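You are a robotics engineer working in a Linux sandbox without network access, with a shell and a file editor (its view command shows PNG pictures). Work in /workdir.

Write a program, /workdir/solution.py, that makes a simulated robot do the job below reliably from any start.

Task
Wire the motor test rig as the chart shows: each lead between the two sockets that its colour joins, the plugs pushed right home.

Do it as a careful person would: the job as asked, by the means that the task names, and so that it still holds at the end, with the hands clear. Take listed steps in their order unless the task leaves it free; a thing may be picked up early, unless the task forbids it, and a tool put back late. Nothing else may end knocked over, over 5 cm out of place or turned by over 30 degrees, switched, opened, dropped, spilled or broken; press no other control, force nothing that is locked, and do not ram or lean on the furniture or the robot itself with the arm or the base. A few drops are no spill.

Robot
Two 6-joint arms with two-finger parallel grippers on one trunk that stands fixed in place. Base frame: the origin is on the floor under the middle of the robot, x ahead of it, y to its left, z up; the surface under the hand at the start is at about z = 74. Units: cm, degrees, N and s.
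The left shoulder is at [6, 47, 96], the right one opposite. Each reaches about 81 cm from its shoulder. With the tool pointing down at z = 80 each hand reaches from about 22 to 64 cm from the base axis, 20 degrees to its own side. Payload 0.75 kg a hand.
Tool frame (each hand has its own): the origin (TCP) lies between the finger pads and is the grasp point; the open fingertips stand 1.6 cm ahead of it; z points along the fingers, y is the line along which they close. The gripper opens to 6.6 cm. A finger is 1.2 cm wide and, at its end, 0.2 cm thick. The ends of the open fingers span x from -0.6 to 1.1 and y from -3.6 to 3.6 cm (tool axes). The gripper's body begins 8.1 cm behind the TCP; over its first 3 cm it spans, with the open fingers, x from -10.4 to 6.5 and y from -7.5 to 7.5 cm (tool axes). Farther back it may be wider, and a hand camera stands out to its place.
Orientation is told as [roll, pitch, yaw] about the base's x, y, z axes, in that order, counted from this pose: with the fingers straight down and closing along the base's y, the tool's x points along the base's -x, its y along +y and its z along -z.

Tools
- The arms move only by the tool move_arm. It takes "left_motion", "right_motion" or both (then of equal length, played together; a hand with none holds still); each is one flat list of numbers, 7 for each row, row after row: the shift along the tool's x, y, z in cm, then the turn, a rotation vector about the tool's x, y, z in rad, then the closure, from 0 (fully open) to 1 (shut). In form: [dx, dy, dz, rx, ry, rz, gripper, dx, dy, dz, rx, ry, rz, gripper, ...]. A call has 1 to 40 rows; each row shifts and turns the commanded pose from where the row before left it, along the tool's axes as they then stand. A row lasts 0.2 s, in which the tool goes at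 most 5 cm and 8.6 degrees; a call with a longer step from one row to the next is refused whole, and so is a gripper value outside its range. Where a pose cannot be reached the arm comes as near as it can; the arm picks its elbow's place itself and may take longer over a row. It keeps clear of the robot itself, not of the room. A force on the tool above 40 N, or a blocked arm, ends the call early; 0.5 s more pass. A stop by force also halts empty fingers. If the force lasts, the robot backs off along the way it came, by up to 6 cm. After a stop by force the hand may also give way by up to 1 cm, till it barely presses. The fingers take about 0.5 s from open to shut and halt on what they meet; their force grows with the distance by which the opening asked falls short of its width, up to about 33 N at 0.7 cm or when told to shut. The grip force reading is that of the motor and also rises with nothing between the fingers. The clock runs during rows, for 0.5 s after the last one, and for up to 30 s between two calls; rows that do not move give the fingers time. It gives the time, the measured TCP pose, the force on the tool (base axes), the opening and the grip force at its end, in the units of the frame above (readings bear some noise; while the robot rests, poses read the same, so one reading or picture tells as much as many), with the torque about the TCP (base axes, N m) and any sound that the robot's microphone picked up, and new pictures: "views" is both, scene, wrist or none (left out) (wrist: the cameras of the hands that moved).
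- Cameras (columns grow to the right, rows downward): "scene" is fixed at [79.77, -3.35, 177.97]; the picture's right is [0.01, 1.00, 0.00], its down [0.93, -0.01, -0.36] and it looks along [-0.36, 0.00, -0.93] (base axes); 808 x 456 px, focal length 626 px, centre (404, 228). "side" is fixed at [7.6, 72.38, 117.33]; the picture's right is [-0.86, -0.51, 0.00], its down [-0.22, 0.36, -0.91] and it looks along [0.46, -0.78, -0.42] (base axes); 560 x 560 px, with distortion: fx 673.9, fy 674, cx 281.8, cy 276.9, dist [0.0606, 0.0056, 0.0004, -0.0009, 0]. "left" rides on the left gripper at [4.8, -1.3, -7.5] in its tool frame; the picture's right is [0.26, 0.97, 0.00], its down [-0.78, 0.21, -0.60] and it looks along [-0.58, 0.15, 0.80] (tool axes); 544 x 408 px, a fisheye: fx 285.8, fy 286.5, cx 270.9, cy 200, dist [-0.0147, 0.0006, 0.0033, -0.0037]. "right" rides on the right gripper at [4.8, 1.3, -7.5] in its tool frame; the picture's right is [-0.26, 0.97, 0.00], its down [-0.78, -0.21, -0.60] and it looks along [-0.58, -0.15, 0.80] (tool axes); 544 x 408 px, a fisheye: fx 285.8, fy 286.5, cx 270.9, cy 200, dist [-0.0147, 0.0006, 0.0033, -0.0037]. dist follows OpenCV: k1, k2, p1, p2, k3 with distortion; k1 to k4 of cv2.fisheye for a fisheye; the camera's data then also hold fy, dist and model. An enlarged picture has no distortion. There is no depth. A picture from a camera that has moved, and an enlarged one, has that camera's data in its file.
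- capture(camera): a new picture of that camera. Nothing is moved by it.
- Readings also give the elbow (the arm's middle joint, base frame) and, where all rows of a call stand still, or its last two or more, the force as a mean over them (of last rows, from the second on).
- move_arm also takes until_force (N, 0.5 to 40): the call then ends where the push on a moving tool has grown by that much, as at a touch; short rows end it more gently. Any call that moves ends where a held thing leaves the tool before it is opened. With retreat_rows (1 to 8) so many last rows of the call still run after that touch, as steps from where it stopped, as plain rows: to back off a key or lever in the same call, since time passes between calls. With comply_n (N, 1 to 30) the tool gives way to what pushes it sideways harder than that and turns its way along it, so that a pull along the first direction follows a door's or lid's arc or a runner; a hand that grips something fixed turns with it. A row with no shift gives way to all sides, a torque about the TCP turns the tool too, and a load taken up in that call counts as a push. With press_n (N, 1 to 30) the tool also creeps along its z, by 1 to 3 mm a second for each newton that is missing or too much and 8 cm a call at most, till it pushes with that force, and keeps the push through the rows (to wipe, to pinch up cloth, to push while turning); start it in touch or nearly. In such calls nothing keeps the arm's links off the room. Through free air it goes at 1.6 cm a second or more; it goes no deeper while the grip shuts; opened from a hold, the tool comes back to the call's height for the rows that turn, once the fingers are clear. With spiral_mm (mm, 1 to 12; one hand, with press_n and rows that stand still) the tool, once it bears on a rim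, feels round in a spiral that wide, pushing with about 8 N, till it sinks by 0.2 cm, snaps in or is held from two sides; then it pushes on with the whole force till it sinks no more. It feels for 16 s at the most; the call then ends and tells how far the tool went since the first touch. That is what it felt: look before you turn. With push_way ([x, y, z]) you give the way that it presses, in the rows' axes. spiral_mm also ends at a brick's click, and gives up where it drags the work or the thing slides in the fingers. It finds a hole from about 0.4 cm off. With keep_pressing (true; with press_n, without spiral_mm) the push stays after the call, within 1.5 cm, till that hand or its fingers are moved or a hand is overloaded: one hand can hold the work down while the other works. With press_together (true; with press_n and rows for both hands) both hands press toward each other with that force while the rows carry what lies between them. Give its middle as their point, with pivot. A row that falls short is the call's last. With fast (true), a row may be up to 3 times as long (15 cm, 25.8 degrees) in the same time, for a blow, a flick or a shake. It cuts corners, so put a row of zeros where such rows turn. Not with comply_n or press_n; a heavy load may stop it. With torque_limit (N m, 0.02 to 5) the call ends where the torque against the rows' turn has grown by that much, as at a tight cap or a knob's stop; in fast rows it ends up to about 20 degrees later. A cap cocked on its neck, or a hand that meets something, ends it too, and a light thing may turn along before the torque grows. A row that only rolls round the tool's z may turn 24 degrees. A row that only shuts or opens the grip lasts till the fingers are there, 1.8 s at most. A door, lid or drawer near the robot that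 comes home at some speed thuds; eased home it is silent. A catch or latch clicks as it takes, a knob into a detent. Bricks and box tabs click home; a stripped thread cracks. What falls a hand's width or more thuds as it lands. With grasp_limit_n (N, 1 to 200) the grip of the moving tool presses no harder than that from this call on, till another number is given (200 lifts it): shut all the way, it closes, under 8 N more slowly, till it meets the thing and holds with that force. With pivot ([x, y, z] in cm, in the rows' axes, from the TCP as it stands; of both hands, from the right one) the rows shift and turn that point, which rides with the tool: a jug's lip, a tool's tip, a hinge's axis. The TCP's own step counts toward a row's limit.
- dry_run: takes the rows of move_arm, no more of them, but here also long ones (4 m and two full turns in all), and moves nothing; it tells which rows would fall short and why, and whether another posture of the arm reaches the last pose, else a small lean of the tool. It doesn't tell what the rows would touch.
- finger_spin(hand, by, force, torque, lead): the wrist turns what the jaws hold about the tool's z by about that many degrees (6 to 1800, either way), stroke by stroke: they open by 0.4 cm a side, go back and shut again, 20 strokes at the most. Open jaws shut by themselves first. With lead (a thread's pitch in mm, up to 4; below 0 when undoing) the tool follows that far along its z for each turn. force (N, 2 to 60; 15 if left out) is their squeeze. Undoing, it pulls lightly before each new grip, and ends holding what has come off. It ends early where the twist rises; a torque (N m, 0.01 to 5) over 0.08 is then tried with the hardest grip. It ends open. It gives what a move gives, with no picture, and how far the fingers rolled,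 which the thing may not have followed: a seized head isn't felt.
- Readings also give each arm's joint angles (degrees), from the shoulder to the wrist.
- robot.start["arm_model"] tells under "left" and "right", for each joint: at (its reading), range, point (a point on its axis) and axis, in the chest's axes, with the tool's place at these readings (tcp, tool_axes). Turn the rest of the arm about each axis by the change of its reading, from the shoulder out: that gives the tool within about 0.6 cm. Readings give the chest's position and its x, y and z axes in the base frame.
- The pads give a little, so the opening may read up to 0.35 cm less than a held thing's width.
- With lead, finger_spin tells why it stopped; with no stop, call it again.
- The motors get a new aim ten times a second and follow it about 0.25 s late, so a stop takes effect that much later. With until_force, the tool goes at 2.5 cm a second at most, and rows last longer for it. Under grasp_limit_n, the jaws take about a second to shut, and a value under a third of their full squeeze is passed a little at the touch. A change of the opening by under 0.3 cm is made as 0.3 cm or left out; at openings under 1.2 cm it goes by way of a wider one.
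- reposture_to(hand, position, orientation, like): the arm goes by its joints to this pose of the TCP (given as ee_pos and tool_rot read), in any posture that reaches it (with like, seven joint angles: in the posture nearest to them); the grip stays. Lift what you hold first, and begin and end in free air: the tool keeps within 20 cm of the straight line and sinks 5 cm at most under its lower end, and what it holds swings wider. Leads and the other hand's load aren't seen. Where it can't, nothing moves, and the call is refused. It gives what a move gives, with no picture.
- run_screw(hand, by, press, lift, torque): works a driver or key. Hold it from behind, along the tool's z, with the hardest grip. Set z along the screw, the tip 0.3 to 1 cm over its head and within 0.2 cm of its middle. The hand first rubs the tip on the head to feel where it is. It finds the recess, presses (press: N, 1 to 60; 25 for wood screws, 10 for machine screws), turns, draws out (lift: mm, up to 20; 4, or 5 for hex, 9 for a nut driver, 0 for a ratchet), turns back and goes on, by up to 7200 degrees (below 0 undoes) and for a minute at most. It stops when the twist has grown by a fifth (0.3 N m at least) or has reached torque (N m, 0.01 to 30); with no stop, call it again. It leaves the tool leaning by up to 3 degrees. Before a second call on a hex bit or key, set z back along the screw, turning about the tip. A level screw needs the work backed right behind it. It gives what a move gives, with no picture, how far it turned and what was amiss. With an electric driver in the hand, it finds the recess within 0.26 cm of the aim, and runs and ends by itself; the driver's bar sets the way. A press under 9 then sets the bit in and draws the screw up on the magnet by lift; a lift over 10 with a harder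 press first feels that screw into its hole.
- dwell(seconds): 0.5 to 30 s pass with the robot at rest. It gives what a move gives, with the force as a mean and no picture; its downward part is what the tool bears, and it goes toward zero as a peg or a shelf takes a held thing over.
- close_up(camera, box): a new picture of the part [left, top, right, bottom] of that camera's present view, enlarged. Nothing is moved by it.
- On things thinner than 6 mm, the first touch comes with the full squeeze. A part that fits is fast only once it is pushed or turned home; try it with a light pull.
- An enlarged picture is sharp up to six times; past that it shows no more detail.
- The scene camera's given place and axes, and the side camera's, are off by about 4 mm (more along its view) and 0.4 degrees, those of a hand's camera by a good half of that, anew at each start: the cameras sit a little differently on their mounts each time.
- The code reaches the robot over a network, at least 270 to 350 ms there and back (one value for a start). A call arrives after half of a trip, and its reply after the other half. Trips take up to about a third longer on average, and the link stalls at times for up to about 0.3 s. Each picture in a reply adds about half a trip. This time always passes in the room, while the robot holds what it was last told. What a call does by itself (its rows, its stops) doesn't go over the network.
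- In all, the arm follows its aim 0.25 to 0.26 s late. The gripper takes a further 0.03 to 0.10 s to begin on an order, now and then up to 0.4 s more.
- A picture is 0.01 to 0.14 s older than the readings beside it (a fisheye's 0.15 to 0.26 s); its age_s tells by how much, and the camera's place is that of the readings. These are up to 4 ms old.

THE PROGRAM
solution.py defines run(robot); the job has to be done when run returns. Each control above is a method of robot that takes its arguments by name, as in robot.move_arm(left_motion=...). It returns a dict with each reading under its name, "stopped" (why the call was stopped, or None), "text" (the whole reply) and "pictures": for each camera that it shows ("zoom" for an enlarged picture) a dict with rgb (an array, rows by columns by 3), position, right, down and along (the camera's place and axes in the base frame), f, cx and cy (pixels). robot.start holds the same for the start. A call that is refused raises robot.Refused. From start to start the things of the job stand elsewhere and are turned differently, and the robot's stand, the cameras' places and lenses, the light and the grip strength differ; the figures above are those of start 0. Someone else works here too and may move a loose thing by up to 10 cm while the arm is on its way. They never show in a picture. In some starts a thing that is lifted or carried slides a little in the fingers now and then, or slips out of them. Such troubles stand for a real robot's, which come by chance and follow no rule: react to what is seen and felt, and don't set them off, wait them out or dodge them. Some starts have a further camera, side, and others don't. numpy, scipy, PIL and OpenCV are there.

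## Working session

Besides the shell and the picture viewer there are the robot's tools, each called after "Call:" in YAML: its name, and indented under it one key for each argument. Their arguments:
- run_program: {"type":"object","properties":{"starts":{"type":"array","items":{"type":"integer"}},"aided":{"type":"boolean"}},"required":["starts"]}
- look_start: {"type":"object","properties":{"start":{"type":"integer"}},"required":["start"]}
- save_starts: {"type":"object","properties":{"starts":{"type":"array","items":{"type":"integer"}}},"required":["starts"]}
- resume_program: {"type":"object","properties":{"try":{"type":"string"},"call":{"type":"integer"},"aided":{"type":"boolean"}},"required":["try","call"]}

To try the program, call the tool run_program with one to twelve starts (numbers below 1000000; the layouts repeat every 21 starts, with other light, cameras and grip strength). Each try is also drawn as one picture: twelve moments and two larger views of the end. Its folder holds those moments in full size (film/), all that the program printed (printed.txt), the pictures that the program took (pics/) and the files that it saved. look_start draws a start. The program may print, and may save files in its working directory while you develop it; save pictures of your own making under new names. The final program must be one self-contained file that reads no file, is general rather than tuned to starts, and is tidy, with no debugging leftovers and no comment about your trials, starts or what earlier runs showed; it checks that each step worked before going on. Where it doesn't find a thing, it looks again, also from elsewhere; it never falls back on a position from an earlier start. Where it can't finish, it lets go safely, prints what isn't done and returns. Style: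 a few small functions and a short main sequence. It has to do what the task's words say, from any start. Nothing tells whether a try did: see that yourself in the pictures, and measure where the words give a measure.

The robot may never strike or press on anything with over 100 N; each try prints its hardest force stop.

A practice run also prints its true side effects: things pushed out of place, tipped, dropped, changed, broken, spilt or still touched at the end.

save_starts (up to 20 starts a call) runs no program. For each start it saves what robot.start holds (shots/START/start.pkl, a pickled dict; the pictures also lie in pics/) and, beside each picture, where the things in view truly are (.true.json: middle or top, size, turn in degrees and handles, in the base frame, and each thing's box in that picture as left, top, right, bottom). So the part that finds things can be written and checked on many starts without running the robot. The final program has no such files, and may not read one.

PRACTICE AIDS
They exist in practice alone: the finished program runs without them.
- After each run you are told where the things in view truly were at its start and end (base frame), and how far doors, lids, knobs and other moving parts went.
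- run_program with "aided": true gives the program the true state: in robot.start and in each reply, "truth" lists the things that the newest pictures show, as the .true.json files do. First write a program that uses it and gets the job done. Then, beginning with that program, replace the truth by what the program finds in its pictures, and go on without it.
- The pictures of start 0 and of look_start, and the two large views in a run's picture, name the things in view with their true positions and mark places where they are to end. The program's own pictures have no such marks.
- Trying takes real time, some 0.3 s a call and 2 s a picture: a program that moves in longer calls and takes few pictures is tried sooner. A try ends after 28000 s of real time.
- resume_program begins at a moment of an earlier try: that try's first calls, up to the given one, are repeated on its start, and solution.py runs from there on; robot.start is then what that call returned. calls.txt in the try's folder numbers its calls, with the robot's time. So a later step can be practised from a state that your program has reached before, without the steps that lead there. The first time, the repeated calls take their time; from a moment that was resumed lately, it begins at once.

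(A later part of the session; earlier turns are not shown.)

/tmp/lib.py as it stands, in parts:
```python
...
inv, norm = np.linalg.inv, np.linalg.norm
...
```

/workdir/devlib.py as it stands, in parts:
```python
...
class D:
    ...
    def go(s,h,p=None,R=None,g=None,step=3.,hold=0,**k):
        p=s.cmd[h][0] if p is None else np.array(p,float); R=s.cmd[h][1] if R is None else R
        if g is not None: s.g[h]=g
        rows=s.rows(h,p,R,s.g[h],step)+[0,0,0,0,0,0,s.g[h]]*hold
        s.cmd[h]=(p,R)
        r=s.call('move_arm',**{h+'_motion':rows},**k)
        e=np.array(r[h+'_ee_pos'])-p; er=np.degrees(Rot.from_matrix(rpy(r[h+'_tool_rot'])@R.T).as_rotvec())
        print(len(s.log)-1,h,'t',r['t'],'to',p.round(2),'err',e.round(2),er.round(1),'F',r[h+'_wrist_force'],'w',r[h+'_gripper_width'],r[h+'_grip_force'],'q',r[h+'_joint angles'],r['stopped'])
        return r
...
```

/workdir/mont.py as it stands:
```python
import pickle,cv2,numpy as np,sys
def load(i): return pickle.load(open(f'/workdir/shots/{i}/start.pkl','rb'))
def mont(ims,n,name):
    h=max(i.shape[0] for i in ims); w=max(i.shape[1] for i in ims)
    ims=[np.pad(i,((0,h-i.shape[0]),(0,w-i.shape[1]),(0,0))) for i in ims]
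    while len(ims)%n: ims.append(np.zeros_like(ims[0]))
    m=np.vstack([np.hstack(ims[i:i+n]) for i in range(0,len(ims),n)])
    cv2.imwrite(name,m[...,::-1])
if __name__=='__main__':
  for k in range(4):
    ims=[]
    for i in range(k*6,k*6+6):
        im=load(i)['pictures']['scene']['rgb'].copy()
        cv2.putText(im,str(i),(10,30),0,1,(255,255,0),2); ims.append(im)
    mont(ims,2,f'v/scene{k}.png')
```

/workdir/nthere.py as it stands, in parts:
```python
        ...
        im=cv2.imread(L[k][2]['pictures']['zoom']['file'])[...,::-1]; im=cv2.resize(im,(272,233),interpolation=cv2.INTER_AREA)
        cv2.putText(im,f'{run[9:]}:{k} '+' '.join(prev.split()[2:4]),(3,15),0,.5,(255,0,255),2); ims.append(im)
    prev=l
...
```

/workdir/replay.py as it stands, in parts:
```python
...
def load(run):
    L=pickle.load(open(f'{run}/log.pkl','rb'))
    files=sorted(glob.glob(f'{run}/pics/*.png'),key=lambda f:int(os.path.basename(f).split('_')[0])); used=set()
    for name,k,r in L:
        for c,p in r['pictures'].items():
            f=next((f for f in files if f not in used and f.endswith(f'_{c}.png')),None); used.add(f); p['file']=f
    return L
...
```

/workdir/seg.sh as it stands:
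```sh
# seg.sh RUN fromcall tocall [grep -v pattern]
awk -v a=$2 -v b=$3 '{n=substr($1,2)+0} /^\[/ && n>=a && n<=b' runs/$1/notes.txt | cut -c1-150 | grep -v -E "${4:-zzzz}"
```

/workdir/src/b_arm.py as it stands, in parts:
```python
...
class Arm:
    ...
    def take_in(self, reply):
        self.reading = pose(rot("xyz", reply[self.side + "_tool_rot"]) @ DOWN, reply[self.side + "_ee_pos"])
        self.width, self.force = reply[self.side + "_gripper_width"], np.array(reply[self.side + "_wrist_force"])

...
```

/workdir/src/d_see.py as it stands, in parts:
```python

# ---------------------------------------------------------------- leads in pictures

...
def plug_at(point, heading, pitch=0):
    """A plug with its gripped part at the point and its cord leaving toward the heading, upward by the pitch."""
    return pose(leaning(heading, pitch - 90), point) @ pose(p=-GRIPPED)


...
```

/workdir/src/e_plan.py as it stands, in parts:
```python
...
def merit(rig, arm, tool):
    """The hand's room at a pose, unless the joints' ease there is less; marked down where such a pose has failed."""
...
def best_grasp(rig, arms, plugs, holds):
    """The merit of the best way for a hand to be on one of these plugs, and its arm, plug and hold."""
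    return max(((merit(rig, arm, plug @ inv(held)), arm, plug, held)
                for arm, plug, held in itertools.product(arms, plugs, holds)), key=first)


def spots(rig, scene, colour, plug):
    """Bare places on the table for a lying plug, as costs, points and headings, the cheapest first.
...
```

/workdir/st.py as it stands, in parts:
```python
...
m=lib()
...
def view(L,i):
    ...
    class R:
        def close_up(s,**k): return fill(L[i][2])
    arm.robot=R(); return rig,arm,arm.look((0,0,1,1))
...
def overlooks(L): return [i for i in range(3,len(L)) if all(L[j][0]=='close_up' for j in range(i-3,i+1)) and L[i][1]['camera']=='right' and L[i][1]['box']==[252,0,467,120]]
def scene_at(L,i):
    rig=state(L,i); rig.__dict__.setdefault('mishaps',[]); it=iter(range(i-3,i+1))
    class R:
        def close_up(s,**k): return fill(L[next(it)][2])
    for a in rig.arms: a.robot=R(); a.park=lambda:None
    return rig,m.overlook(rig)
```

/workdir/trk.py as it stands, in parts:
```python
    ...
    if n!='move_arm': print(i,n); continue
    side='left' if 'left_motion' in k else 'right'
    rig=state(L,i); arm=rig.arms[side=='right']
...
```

```bash
cd /workdir; python3 sm.py 027_start{0,1,2,3,4,5,6,7,9,11} | grep -E "^027|<|#|stand|\.\.\.|R.*R.*R" | cut -c1-260
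```

```text
027_start0
   171 ok  METER A      i98Ll i120Rt.v--R-!
   238 ok  METER COM    i184Rt.v--R---!
   419 ok  SPEED WIPER  i374Rt.v--R-!
   556 ok  SUPPLY -     i487Rl i509Rd.v--R--!
027_start1
   170 ok  METER A      i92Ll i116Rt.v--R--!
   350 ok  MOTOR +      i303Rt.v--R-!
   421 ok  SPEED WIPER  i363Rt.v--R-!
   472 ok  MOTOR -      i434Rd.v--R-!
027_start2
   187 ok  METER A      i110Ll i135Rt.v--R-!
   274 ok  METER COM    i200Ll i227Rt.v--R-!
   397 ok  MOTOR +      i342Rt.v--R--!
   509 ok  MOTOR -      i456Rt.v--R--!
   720 ok  SUPPLY +     i522Rt<555 slip> i i i i i i i i<615 noplug> i i i i i i i i<672 noplug> i683Ld.v-!
   1043 ok  SWITCH IN    i733Lt.v--R<778 fell> 786standR<794 fell> 802standR<810 fell> i i i i i i i i<870 noplug> i i i i i i i i<925 noplug> i i i i i i i i<982 noplug> i993Lt.v--R-!
027_start3
   151 ok  METER A      i84Ll i108Rd.v--R-!
   398 ok  SPEED WIPER  i344Rt.v--R--!
   451 ok  MOTOR -      i411Rd.v--R-!
   608 ok  SUPPLY -     i464Rl#<477 the arm was blocked; t> i491Lt#<506 the arm was blocked (h> i520Rl i543Rl i566Lt.v-!
027_start4
   389 ok  MOTOR +      i339Rd.v--R--!
   454 ok  SPEED WIPER  i402Rt.v--R--!
   535 ok  MOTOR -      i467Rl i489Rt?v-!
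027_start5
   164 ok  METER A      i93Ll i119Rt.v--R-!
   348 ok  MOTOR +      i304Rd.v--R--!
   410 ok  SPEED WIPER  i361Rt.v--R--!
   827 ok  SWITCH IN    i547Ld.v--R----R------R------R------<629 nosnap> 637standR----R------R------R------<695 nosnap> 703standR----R------R------R------<761 nosnap> i775Lt.v--R-!
  ...  834standR----R------R------R------<883 nosnap> 891standR----R------R------R------<953 nosnap> 961standR----R------R------R------<1014 nosnap>
027_start6
   198 ok  METER A      i124Ll i148Rt.v--R-!
   546 ok  SPEED WIPER  i384Rd.x--R<427 fell> i441Rt?x--R<498 fell> i512Rd.v-!
027_start7
   384 ok  METER COM    i109Ll i132Rt.v--R----R---#-R<202 fell> 210standR----R------R------R------<262 nosnap> 270standR----R------R------R------<326 nosnap> i340Lt.v-!
   526 ok  MOTOR +      i397Ll<407 nogrip> i421Ll<437 nogrip> i451Ll<467 nogrip> i482Rd.v--R-!
   650 ok  SPEED WIPER  i539Rt<549 nogrip> i563Rt<572 nogrip> i586Rl i608Rt.v-!
   709 ok  MOTOR -      i663Rd.v--R-!
   1212 ok  SPEED LOW    918standR----R------R------R------<980 nosnap> 988standR----R------R------R------<1053 nosnap> 1061standR----R------R----R----<1117 nosnap> i1131Ll i1154Lt.v--R--!
027_start9
   163 ok  METER A      i92Ll i115Rt.v--R-!
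   304 ok  METER COM    i176Ll i198Rt.v--R----R----R<273 fell> 281standR----R---!
   449 ok  MOTOR +      i400Rt.v--R-!
   566 ok  MOTOR -      i<462 nohand> i<473 nohand> i<484 nohand> i495Rd#<509 the held thing left th> i523Rd.v--R-!
   774 ok  SUPPLY +     i579Rt<607 slip> i626Rl#<638 the arm was blocked; t> i656Rl i678Rl i703Rl i<724 gone> i735Lt.v--
   979 ok  SUPPLY -     i<852 nohand> i<863 nohand> i<874 nohand> i885Rd<899 slip> i917Rt?v--R----R---!
027_start11
   198 ok  METER A      i128Ll i155Rd.v--R-!
   445 ok  MOTOR -      i<372 nohand> i<383 nohand> i<394 nohand> i405Rt.v--
   784 ok  SUPPLY +     i458Rl i481Ll i503Ll i<524 gone> i535Ll i557Ll i578Ll i<600 gone> i611Rl i634Rl i657Rl i<683 gone> i694Ll i716Ll i737Lt.v--R--!
  ...  i<856 nohand> i<867 nohand> i878Rl<882 notthere> i893Rl i917Rl i942Ll i<963 gone> i974Ll i995Rl i1023Rl i<1047 gone> i1058Rl i1082Ll i1105Rl i<1128 gone>
```

```bash
cd /workdir && cat > sounds.py <<'E'
import pickle,glob,re,sys,collections
for f in sorted(glob.glob(f'runs/{sys.argv[1]}*/log.pkl')):
    L=pickle.load(open(f,'rb')); out=[]
    for i,(n,k,r) in enumerate(L):
        s=re.findall(r'(?:sound|heard|microphone)[^\n]*',r.get('text',''))
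        if s and i: out.append(f"{i}{'s' if 'snap' in s[0] else '['+s[0][:50]+']'}{'(spiral)' if 'spiral_mm' in k else ''}")
    print(f[9:16],' '.join(out))
E
python3 sounds.py 027; cat > hist.py <<'E'
# z history of plugs standing in sockets
from st import *
import glob
for run in sys.argv[1:]:
    L=load('runs/'+run); H={}
    for i,(n,k,r) in enumerate(L):
        for t in r.get('truth',[]):
            if t['name'].endswith('plug') and t['tilt']<8 and t['centre'][2]<80.2 and min(abs(t['centre'][0]-44.6),abs(t['centre'][0]-54))<.25:
                key=(t['name'][:-5],round(t['centre'][0]/9)); h=H.setdefault(key+(round((t['centre'][1]+.2)/2.5),),[])
                if not h or h[-1][1]!=t['centre'][2]: h.append((i,t['centre'][2]))
    for k,h in H.items():
        if max(z for _,z in h[-1:])>79.35 or any(z>79.35 for _,z in h[next((j for j,x in enumerate(h) if x[1]<79.35),99):]): print(run,k[:2],' '.join(f'{i}:{z-70:.1f}' for i,z in h[-9:]))
E
python3 hist.py 027_start{0,1,2,3,4,5,6,7,9,11}
```

```text
start0/ 84s 170s 236s 303s 360s 418s 473s 552s 610s 674s
start1/ 78s 169s 223s 289s 349s 420s 471s 551s 604s 669s
start11 114s 197s 244s 304s 358s 445s 783s 842s
start2/ 96s 186s 273s 327s 396s 442s 508s 718s 1041s
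start3/ 70s 150s 214s 279s 330s 396s 450s 607s 662s 724s
start4/ 82s 161s 239s 324s 388s 452s 534s 602s 650s 707s
start5/ 79s 163s 223s 289s 346s 408s 453s 533s 576s(spiral) 826s
start6/ 110s 197s 257s 319s 370s 545s 590s 665s 709s 756s
start7/ 95s 172s(spiral) 383s 525s 649s 708s 786s 842s 909s 1210s
start9/ 78s 162s 302s 386s 448s 509[heard: thud] 565s 773s 838s 976s
027_start0 ('black', 6) 541:9.7 551:9.5 552:9.3 557:9.4 558:9.5
027_start3 ('green', 6) 201:9.8 203:9.6 204:9.4 205:9.5 212:9.4 217:9.5
027_start3 ('blue', 6) 328:9.8 330:9.3 508:9.4
027_start9 ('green', 6) 262:9.6 263:9.4 265:9.5 292:9.4 295:9.5 301:9.4 305:9.5 972:9.6 977:9.5
027_start9 ('black', 6) 551:9.8 553:9.7 565:9.3 638:9.4
027_start9 ('black', 6) 953:10.0 954:9.9 961:9.8 963:9.7 964:9.4 965:9.5 974:9.4 980:9.5
```

```bash
cd /workdir && sh seg.sh 027_start0 538 558 settle | cut -c1-110;  sh seg.sh 027_start3 198 218 settle| cut -c1-110; sh seg.sh 027_start9 255 305 settle| cut -c1-110; python3 - <<'E'
import pickle
for run,rng in (('027_start0',range(549,559)),('027_start3',range(211,218))):
    L=pickle.load(open(f'/workdir/runs/{run}/log.pkl','rb'))
    for i in rng:
        print(i,[(t['centre'],t['tilt'],t['foot_top_z']) for t in L[i][2].get('truth',[]) if t['name'].endswith('plug') and abs(t['centre'][0]-54)<.3 and abs(t['centre'][1]+2.3)<.4])
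E
```

```text
[541] spiral [-0.   -0.08 -1.16] [-3.3 -2.  -0.6] T[53.9, -2.2, 79.7]/2
[542]   bear 14 [-0.01 -0.1  -1.12] [ 0.1  0.7 12. ] False T[53.9, -2.2, 79.7]/2
[543]   bear 20 [-0.01 -0.11 -1.17] [ 3.8  2.6 18.7] False T[53.9, -2.2, 79.7]/2
[549] regrasp 0 1.04 [ 0.   -0.02 -1.23] T[54.0, -2.2, 79.7]/1
[550]   bear 14 [-0.04 -0.05 -1.22] [-0.7  0.  14.2] False T[54.0, -2.2, 79.7]/1
[551]   bear 21 [-0.07 -0.11 -1.38] [11.5  7.1 16.9] False T[54.0, -2.2, 79.5]/2
[552]   bear 26 [-0.05 -0.11 -1.69] [-2.5 -2.7 21.9] True T[54.0, -2.2, 79.3]/1
[556] DONE SUPPLY - T[54.0, -2.2, 79.3]/1
[201] spiral [ 0.06 -0.15 -1.01] [ 0.4 -0.6 -0.6] T[54.0, -2.5, 79.8]/1
[202]   bear 14 [ 0.06 -0.12 -1.05] [ 0.2 -0.2 10.8] False T[54.0, -2.5, 79.8]/1
[203]   bear 20 [ 0.04 -0.09 -1.17] [ 5.6 -4.8 14.8] False T[54.0, -2.5, 79.6]/1
[210] regrasp 0 1.09 [ 0.01  0.05 -1.18] T[54.0, -2.4, 79.5]/1
[211]   bear 14 [-0.01  0.06 -1.18] [ 2.5 -1.8 13.2] False T[54.0, -2.4, 79.5]/1
[212]   bear 21 [-0.02  0.07 -1.21] [ 2.1 -0.3 18.7] False T[54.0, -2.4, 79.4]/1
[213]   bear 26 [-0.02  0.08 -1.23] [ 6.5 -5.  22.4] False T[54.0, -2.4, 79.4]/1
[214]   bear 29 [-0.01  0.05 -1.25] [-4.6  4.7 28.9] True T[54.0, -2.4, 79.4]/2
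[216] DONE METER COM T[54.0, -2.4, 79.4]/1
[261] regrasp 0 1.02 [-0.01 -0.08 -1.17] T[54.0, -12.4, 79.5]/1
[262]   bear 14 [ 0.04  0.03 -1.12] [-3.  -2.4  7.6] False T[54.1, -12.4, 79.6]/1
[263]   bear 21 [-0.08 -0.07 -1.32] [-4.3 -2.6 19.4] False T[54.0, -12.4, 79.4]/1
[264]   bear 26 [-0.15 -0.08 -1.42] [ 3.8  2.  21.6] False T[53.9, -12.4, 79.4]/2
[265]   bear 29 [-0.63 -0.35 -2.3 ] [-1.1 -1.2 27.8] False T[54.0, -12.4, 79.5]/1
[273] regrasp 0 0.0 [-0.06 -0.06 -1.23] T[54.0, -12.4, 79.5]/1
[273] SETBACK the plug fell out
[281] STANDING METER COM
[289] regrasp 0 1.1 [ 0.16 -0.02 -1.01] T[54.0, -12.4, 79.5]/1
[290]   bear 14 [ 0.17  0.01 -1.01] [-1.  -2.5 12.2] False T[54.0, -12.4, 79.5]/1
[291]   bear 21 [ 0.18  0.01 -1.05] [ 0.  -1.5 19.4] False T[54.0, -12.4, 79.5]/1
[292]   bear 26 [ 0.17  0.01 -1.16] [ 4.3  0.8 22.8] False T[54.0, -12.4, 79.4]/1
[293]   bear 29 [ 0.12 -0.13 -1.38] [-1.2  0.4 25.7] False T[54.0, -12.4, 79.4]/1
[298] regrasp 0 1.09 [ 0.06  0.01 -1.38] T[54.0, -12.4, 79.5]/1
[299]   bear 14 [ 0.07  0.05 -1.38] [-2.2 -2.1 12.4] False T[54.0, -12.4, 79.5]/1
[300]   bear 21 [ 0.05  0.05 -1.39] [-2.2 -1.4 19.2] False T[54.0, -12.4, 79.5]/1
[301]   bear 26 [-0.02  0.05 -1.62] [-2.   0.2 22.4] False T[54.0, -12.4, 79.4]/1
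[302]   bear 29 [-0.05 -0.12 -1.83] [ 5.6  3.6 25.7] True T[54.0, -12.5, 79.4]/1
[304] DONE METER COM T[54.0, -12.4, 79.4]/2
549 [([54.0, -2.2, 79.7], 1, [77.1, 82.4])]
550 [([54.0, -2.2, 79.7], 1, [77.0, 82.4])]
551 [([54.0, -2.2, 79.5], 2, [76.9, 82.2])]
552 [([54.0, -2.2, 79.3], 1, [76.6, 81.9])]
553 [([54.0, -2.2, 79.3], 0, [76.6, 81.9])]
554 [([54.0, -2.2, 79.3], 0, [76.6, 81.9])]
555 [([54.0, -2.2, 79.3], 1, [76.7, 82.0])]
556 [([54.0, -2.2, 79.3], 1, [76.7, 82.0])]
557 [([54.0, -2.2, 79.4], 0, [76.7, 82.0])]
558 [([54.0, -2.2, 79.5], 1, [76.8, 82.2])]
211 [([54.0, -2.4, 79.5], 1, [76.8, 82.1])]
212 [([54.0, -2.4, 79.4], 1, [76.8, 82.1])]
213 [([54.0, -2.4, 79.4], 1, [76.7, 82.1])]
214 [([54.0, -2.4, 79.4], 2, [76.7, 82.1])]
215 [([54.0, -2.4, 79.4], 1, [76.8, 82.1])]
216 [([54.0, -2.4, 79.4], 1, [76.8, 82.1])]
217 [([54.0, -2.4, 79.5], 1, [76.8, 82.1])]
```

```bash
cd /workdir && cat > wayp.py <<'E'
from st import *
ims=[]
for spec in sys.argv[2:]:
    run,c=spec.split(':'); L=load('runs/'+run); k=max(j for j in range(int(c)+1) if L[j][0]=='close_up')
    im=cv2.resize(cv2.imread(L[k][2]['pictures']['zoom']['file'])[...,::-1],(400,400),interpolation=cv2.INTER_AREA); cv2.putText(im,f'{run[9:]}:{k}',(3,15),0,.5,(255,0,255),2); ims.append(im)
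mont(ims,int(sys.argv[1]),'v/m.png')
E
python3 wayp.py 4 027_start0:541 027_start3:201 027_start9:240 027_start9:950 027_start2:770 027_start6:415 027_start6:480 027_start4:528
```

```text
(no output)
```

View /workdir/v/m.png

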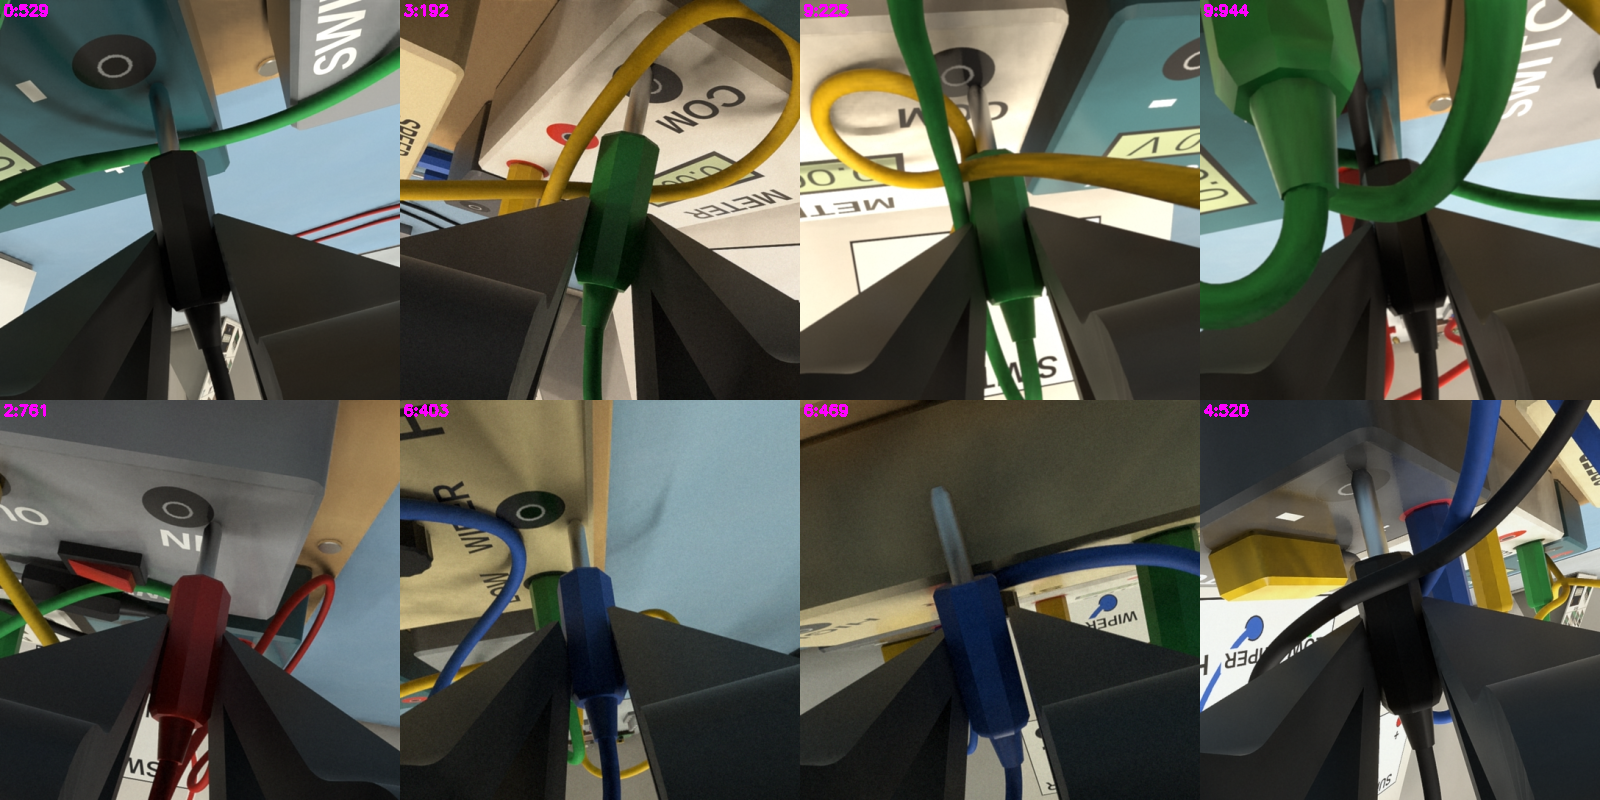

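```bash
cd /workdir && sh seg.sh 027_start2 522 575 "settle" | cut -c1-125; sh seg.sh 027_start2 770 810 "settle|bear" | cut -c1-125; echo; sh seg.sh 027_start7 397 467 "settle|plugs" | cut -c1-125 | head -14; sh seg.sh 027_start7 539 572 "settle|plugs|crossed" | cut -c1-125;  echo; sh seg.sh 027_start11 458 690 "settle|plugs|crossed|near|grip|inspect" | cut -c1-125; python3 wayp.py 4 027_start2:555 027_start2:564 027_start2:785 027_start7:403 027_start7:545 027_start3:470 027_start9:607 027_start9:899
```

```text
[522] inspect 1.06 [0.7  0.62 0.74] [ 44.37 -27.38  74.96] [99.83  3.71] T[43.6, -28.5, 74.9]/73
[522]   crossed [ 44.36 -27.25  74.99] 101.71 17.1
[522] MOVE SUPPLY - right (44.7,-28.7,74.5)@102 [ -0.   0. -80.] 1.53 (44.2,-40.8,74.5)@60 True
[526] near 0.58 0.79 [ 44.63 -28.81  74.59] [0.08 0.06 0.03] [ 0.31 -0.23 -1.12]
[535] grip 1.09 [-0.4   0.11  0.26] T[43.4, -28.5, 74.9]/73
[543] turned 1.18 [-0.1   0.3   0.41] [-0.64 -0.56 -2.48] T[43.3, -40.4, 75.0]/103
[544] regrip 1.04 T[43.3, -40.5, 74.6]/91
[547] held 0.84 1.04 [ 0.13  0.03 -0.34] [-0.6  -0.02  0.11] T[42.8, -40.6, 78.5]/93
[549] held 0.82 1.04 [ 0.17  0.07 -0.42] [-0.53 -0.04 -0.06] T[53.8, -2.3, 88.7]/3
[549] seat SUPPLY - 0.84 90.0
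[555] held 0.45 1.04 [-0.04  0.02 -0.75] [ 0.23 -0.58  0.12] T[54.2, -2.7, 80.8]/2
[555] SETBACK the plug slipped
[563] plugs black 0.50(52.9,5.2,75.5)@0 0.45(53.0,-20.7,78.7)@15 0.44(61.5,5.2,75.5)@180
[569] inspect 0.64 [0.28 0.32 0.33] [54.02  4.85 76.  ] [21.23 28.44] T[49.2, -3.8, 78.8]/89
[770] spiral [-0.53  0.04 -0.51] [-2.4  0.7 13.1] T[44.1, 0.1, 80.4]/13
[778] regrasp 0 0.0 [-0.06  0.09 -1.15] T[44.7, -0.9, 79.0]/77
[778] SETBACK the plug fell out
[786] STANDING SWITCH IN
[794] regrasp 0 0.0 [ 0.02  0.06 -0.95] T[44.7, -0.9, 79.0]/77
[794] SETBACK the plug fell out
[802] STANDING SWITCH IN
[810] regrasp 0 0.0 [-0.04 -0.01 -0.83] T[44.7, -0.9, 79.0]/77
[810] SETBACK the plug fell out

[397] inspect 1.16 [0.75 0.7  0.68] [46.66 11.21 74.78] [-13.52  10.37] T[45.7, 11.2, 74.7]/83
[397]   crossed [46.66 11.24 74.63] -13.96 6.9
[397] MOVE SPEED LOW left (45.1,11.6,74.6)@-14 [ 18.   0. -95.] 0.58 (44.2,17.4,74.5)@-60 False
[401] near 1.1 0.79 [45.05 11.61 74.67] [ 0.04 -0.02  0.05] [-0.54 -1.1  -6.19]
[407] grip 0.0 [ 0.93  0.28 -0.37] T[45.6, 11.0, 74.6]/90
[407] SETBACK the fingers didn't close on the plug alone
[421] inspect 1.16 [0.77 0.75 0.76] [46.53 11.03 74.5 ] [-4.4   7.62] T[45.6, 11.0, 74.6]/89
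[421]   crossed [46.53 11.1  74.51] -6.34 0.36
[421] MOVE SPEED LOW left (44.9,11.3,74.5)@-6 [-162.    0.  100.] -0.31 (44.2,17.4,74.5)@-60 False
[425] near 1.12 0.83 [45.05 11.18 74.49] [-0.02 -0.09 -0.12] [-0.13 -0.14 11.39]
[437] grip 0.0 [ 1.01  0.74 -0.37] T[45.6, 10.9, 74.6]/90
[437] SETBACK the fingers didn't close on the plug alone
[451] inspect 1.16 [0.77 0.68 0.76] [46.52 10.98 74.59] [-0.71  5.44] T[45.6, 10.9, 74.6]/90
[451]   crossed [46.51 11.06 74.47] -3.64 -0.43
[539] inspect 1.05 [0.83 0.74 0.85] [ 44.2  -20.94  75.18] [16.75 12.68] T[43.1, -21.2, 74.9]/74
[539] MOVE SPEED WIPER right (42.9,-21.4,74.5)@18 [ -0.   0. -80.] 0.55 (37.4,-26.0,74.5)@0 True
[544] near 1.13 0.73 [ 42.89 -21.41  74.55] [-0.01  0.02 -0.04] [-0.53 -0.01  4.5 ]
[549] grip 0.0 [ 0.18 -0.14 -0.35] T[43.2, -21.4, 74.6]/90
[549] SETBACK the fingers didn't close on the plug alone
[563] inspect 1.05 [0.78 0.88 0.77] [ 44.07 -21.01  75.22] [14.97  9.68] T[43.0, -21.3, 74.9]/74
[563] MOVE SPEED WIPER right (42.7,-21.4,74.8)@17 [ -0.   0. -95.] 0.84 (37.4,-26.0,74.5)@0 True
[567] near 1.09 0.88 [ 42.56 -21.49  74.77] [ 0.01 -0.02  0.11] [ 0.73 -0.16  4.84]
[572] grip 0.0 [ 0.22 -0.12 -0.49] T[43.3, -21.3, 74.6]/90
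[572] SETBACK the fingers didn't close on the plug alone

[458] MOVE SUPPLY - right (45.9,-33.0,74.5)@51 [-18.   0. -95.] 1.53 (34.9,-0.5,74.5)@-45 False
[481] MOVE SUPPLY - left (36.0,-1.6,74.5)@-33 [  -0.    0. -110.] 1.52 (34.9,-0.5,74.5)@-45 False
[503] MOVE SUPPLY - left (35.9,-1.6,74.4)@-32 [  -0.    0. -110.] 1.52 (34.9,-0.5,74.5)@-45 False
[524] SETBACK the plug didn't stay where it was put
[535] MOVE SUPPLY - left (35.9,-1.7,74.2)@-32 [  -0.    0. -110.] 1.52 (34.9,-0.5,74.5)@-45 False
[557] MOVE SUPPLY - left (35.7,-1.9,74.4)@-28 [  -0.    0. -110.] 1.52 (34.9,-0.5,74.5)@-45 False
[578] MOVE SUPPLY - left (35.8,-1.7,74.4)@-31 [  -0.    0. -110.] 1.52 (34.9,-0.5,74.5)@-45 False
[600] SETBACK the plug didn't stay where it was put
[611] MOVE SUPPLY - right (35.9,-1.6,74.3)@-31 [ -0.   0. -95.] 1.52 (34.9,-0.5,74.5)@-45 False
[634] MOVE SUPPLY - right (35.7,-2.0,74.1)@-29 [162.   0.  85.] 0.74 (34.9,-0.5,74.5)@-45 False
[657] MOVE SUPPLY - right (35.7,-2.0,74.0)@-28 [ -0.   0. -95.] 1.52 (34.9,-0.5,74.5)@-45 False
[683] SETBACK the plug didn't stay where it was put
```

View /workdir/v/m.png

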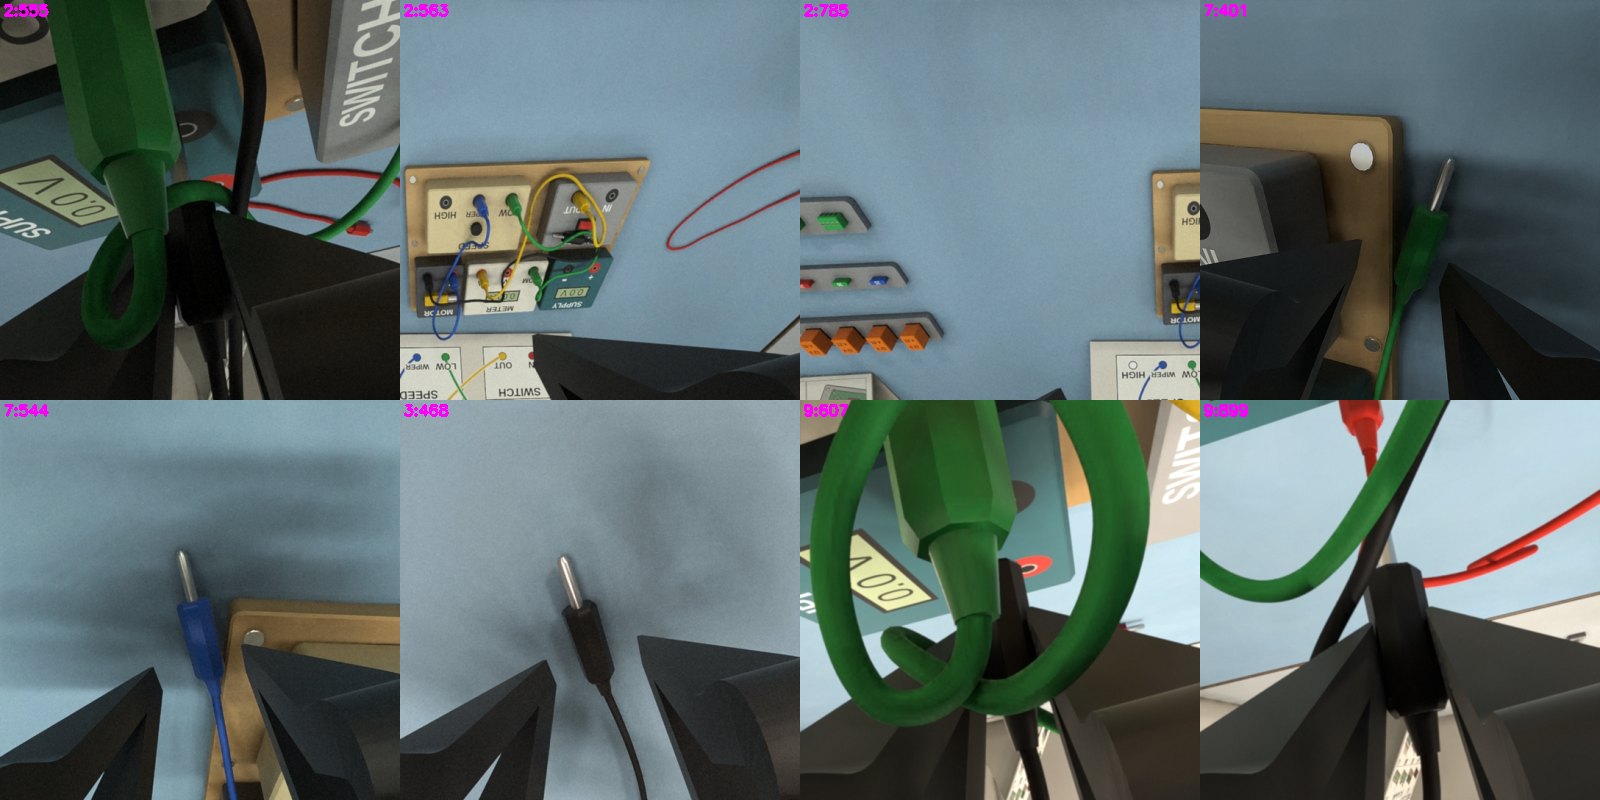

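```bash
cd /workdir && sh seg.sh 027_start3 464 520 "settle|plugs|crossed|inspect|near" | cut -c1-200; sh seg.sh 027_start9 626 640 "settle|plugs|crossed|inspect|near" | cut -c1-200; sh seg.sh 027_start9 452 463 | cut -c1-120; cat > t_tmp.py <<'E'
from st import *
def nm(h): return m.Rotation.from_matrix(h[:3,:3].T).as_euler('ZXY',True).round()
L=load('runs/027_start9'); i=max(j for j in overlooks(L) if j<=462); rig,scene=scene_at(L,i); col='blue'
P=m.plug_at(np.array([54.9,-30.6,75.0]),22,16)
r,arm,plug,_=m.best_grasp(rig,rig.arms,[P],m.HOLDS); print(r,arm.side)
print(sorted([(round(m.merit(rig,arm,plug@m.inv(h)),2),*nm(h)) for h in m.HOLDS],reverse=True)[:6].__repr__().replace('np.float64',''))
H=[h for h in m.HOLDS if m.merit(rig,arm,plug@m.inv(h))>min(r,.7)-.1]
S=m.spots(rig,scene,col,plug); print(len(S),max(m.best_grasp(rig,[arm],[m.plug_at(p,h)],H)[0] for _,p,h in S[::5]))
for run,c in (('027_start3',477),('027_start3',506),('027_start9',638)):
    L=load('runs/'+run); r=L[c][2]; side='left' if 'left_motion' in L[c][1] else 'right'; print(run,side,r[side+'_ee_pos'],r[side+'_joint angles'],r[side+'_wrist_force'],len(L[c][1][side+'_motion'])//7, L[c-1][2].get(side+'_joint angles'))
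E
python3 t_tmp.py
```

```text
[464] MOVE SUPPLY - right (49.7,-36.0,74.8)@52 [ -0.   0. -95.] 1.53 (34.9,-1.5,74.5)@-45 False
[474] grip 1.05 [-0.55 -0.08  0.05] T[50.9, -34.7, 74.6]/90
[477] STOP stopped in row 5 (right hand): the arm was blocked; the commanded pose is now the measured
[477] SETBACK stopped in row 5 (right hand): the arm was blocked; the commanded pose is now the measured one
[491] MOVE SUPPLY - left (38.8,-5.1,75.1)@-48 [ -0.   0. -80.] 1.13 (32.6,-7.1,74.5)@75 True
[503] grip 1.17 [-0.01  0.12  0.15] T[39.5, -5.4, 75.3]/62
[506] STOP stopped in row 5 (left hand): the arm was blocked (hand on something outside); the command
[506] SETBACK stopped in row 5 (left hand): the arm was blocked (hand on something outside); the commanded pose is now the measured one
[520] MOVE SUPPLY - right (34.7,-2.1,74.5)@23 [-18.   0. -95.] 1.03 (34.9,1.5,74.5)@-45 False
[626] MOVE SUPPLY - right (42.6,-32.8,74.6)@88 [180.   0.  70.] 1.53 (31.9,-4.7,74.5)@-45 False
[637] grip 1.02 [-0.96 -0.04  0.34] T[42.3, -32.1, 75.2]/74
[638] STOP stopped in row 36 (right hand): the arm was blocked; the commanded pose is now the measure
[638] SETBACK stopped in row 36 (right hand): the arm was blocked; the commanded pose is now the measured one
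[456] plugs blue 1.03(53.0,-30.9,74.5)@0 0.51(64.1,-29.8,74.5)@-30 0.40(59.2,-30.9,74.5)@180
[462] inspect 1.02 [0.68 0.71 0.85] [ 54.71 -30.59  74.99] [ 9.7 10. ] T[53.7, -31.1, 74.9]/74
[462]   crossed [ 54.75 -30.57  75.04] 13.54 22.54
[462] SETBACK no hand can get at the plug
1.140248748317655 right
[((1.14), (-33.0), (0.0), (-110.0)), ((0.91), (147.0), (0.0), (100.0)), ((0.71), (147.0), (0.0), (85.0)), ((0.61), (-18.0), (0.0), (-110.0)), ((0.35), (162.0), (0.0), (100.0)), ((0.22), (-18.0), (0.0), (-95.0))]
1968 0.7370891421215361
027_start3 right [39.04, -3.77, 77.36] [55.7, 50.8, 0.0, 65.5, -9.5, 62.9, 102.9] [-2.7, -7.8, 1.7] 5 [56.6, 50.8, 0.0, 65.3, -9.6, 62.7, 102.8]
027_start3 left [37.27, -3.75, 77.64] [56.9, 56.4, 0.0, 53.7, 5.1, 60.8, 133.1] [6.9, -6.0, 1.1] 5 [57.8, 56.5, 0.0, 54.5, 5.0, 60.6, 133.5]
027_start9 right [39.85, -13.21, 87.6] [37.4, 31.5, 0.0, 82.0, 19.4, 70.2, -92.7] [8.1, 3.2, -4.4] 39 [21.6, 31.6, 0.0, 107.8, -0.7, 44.2, 111.9]
```

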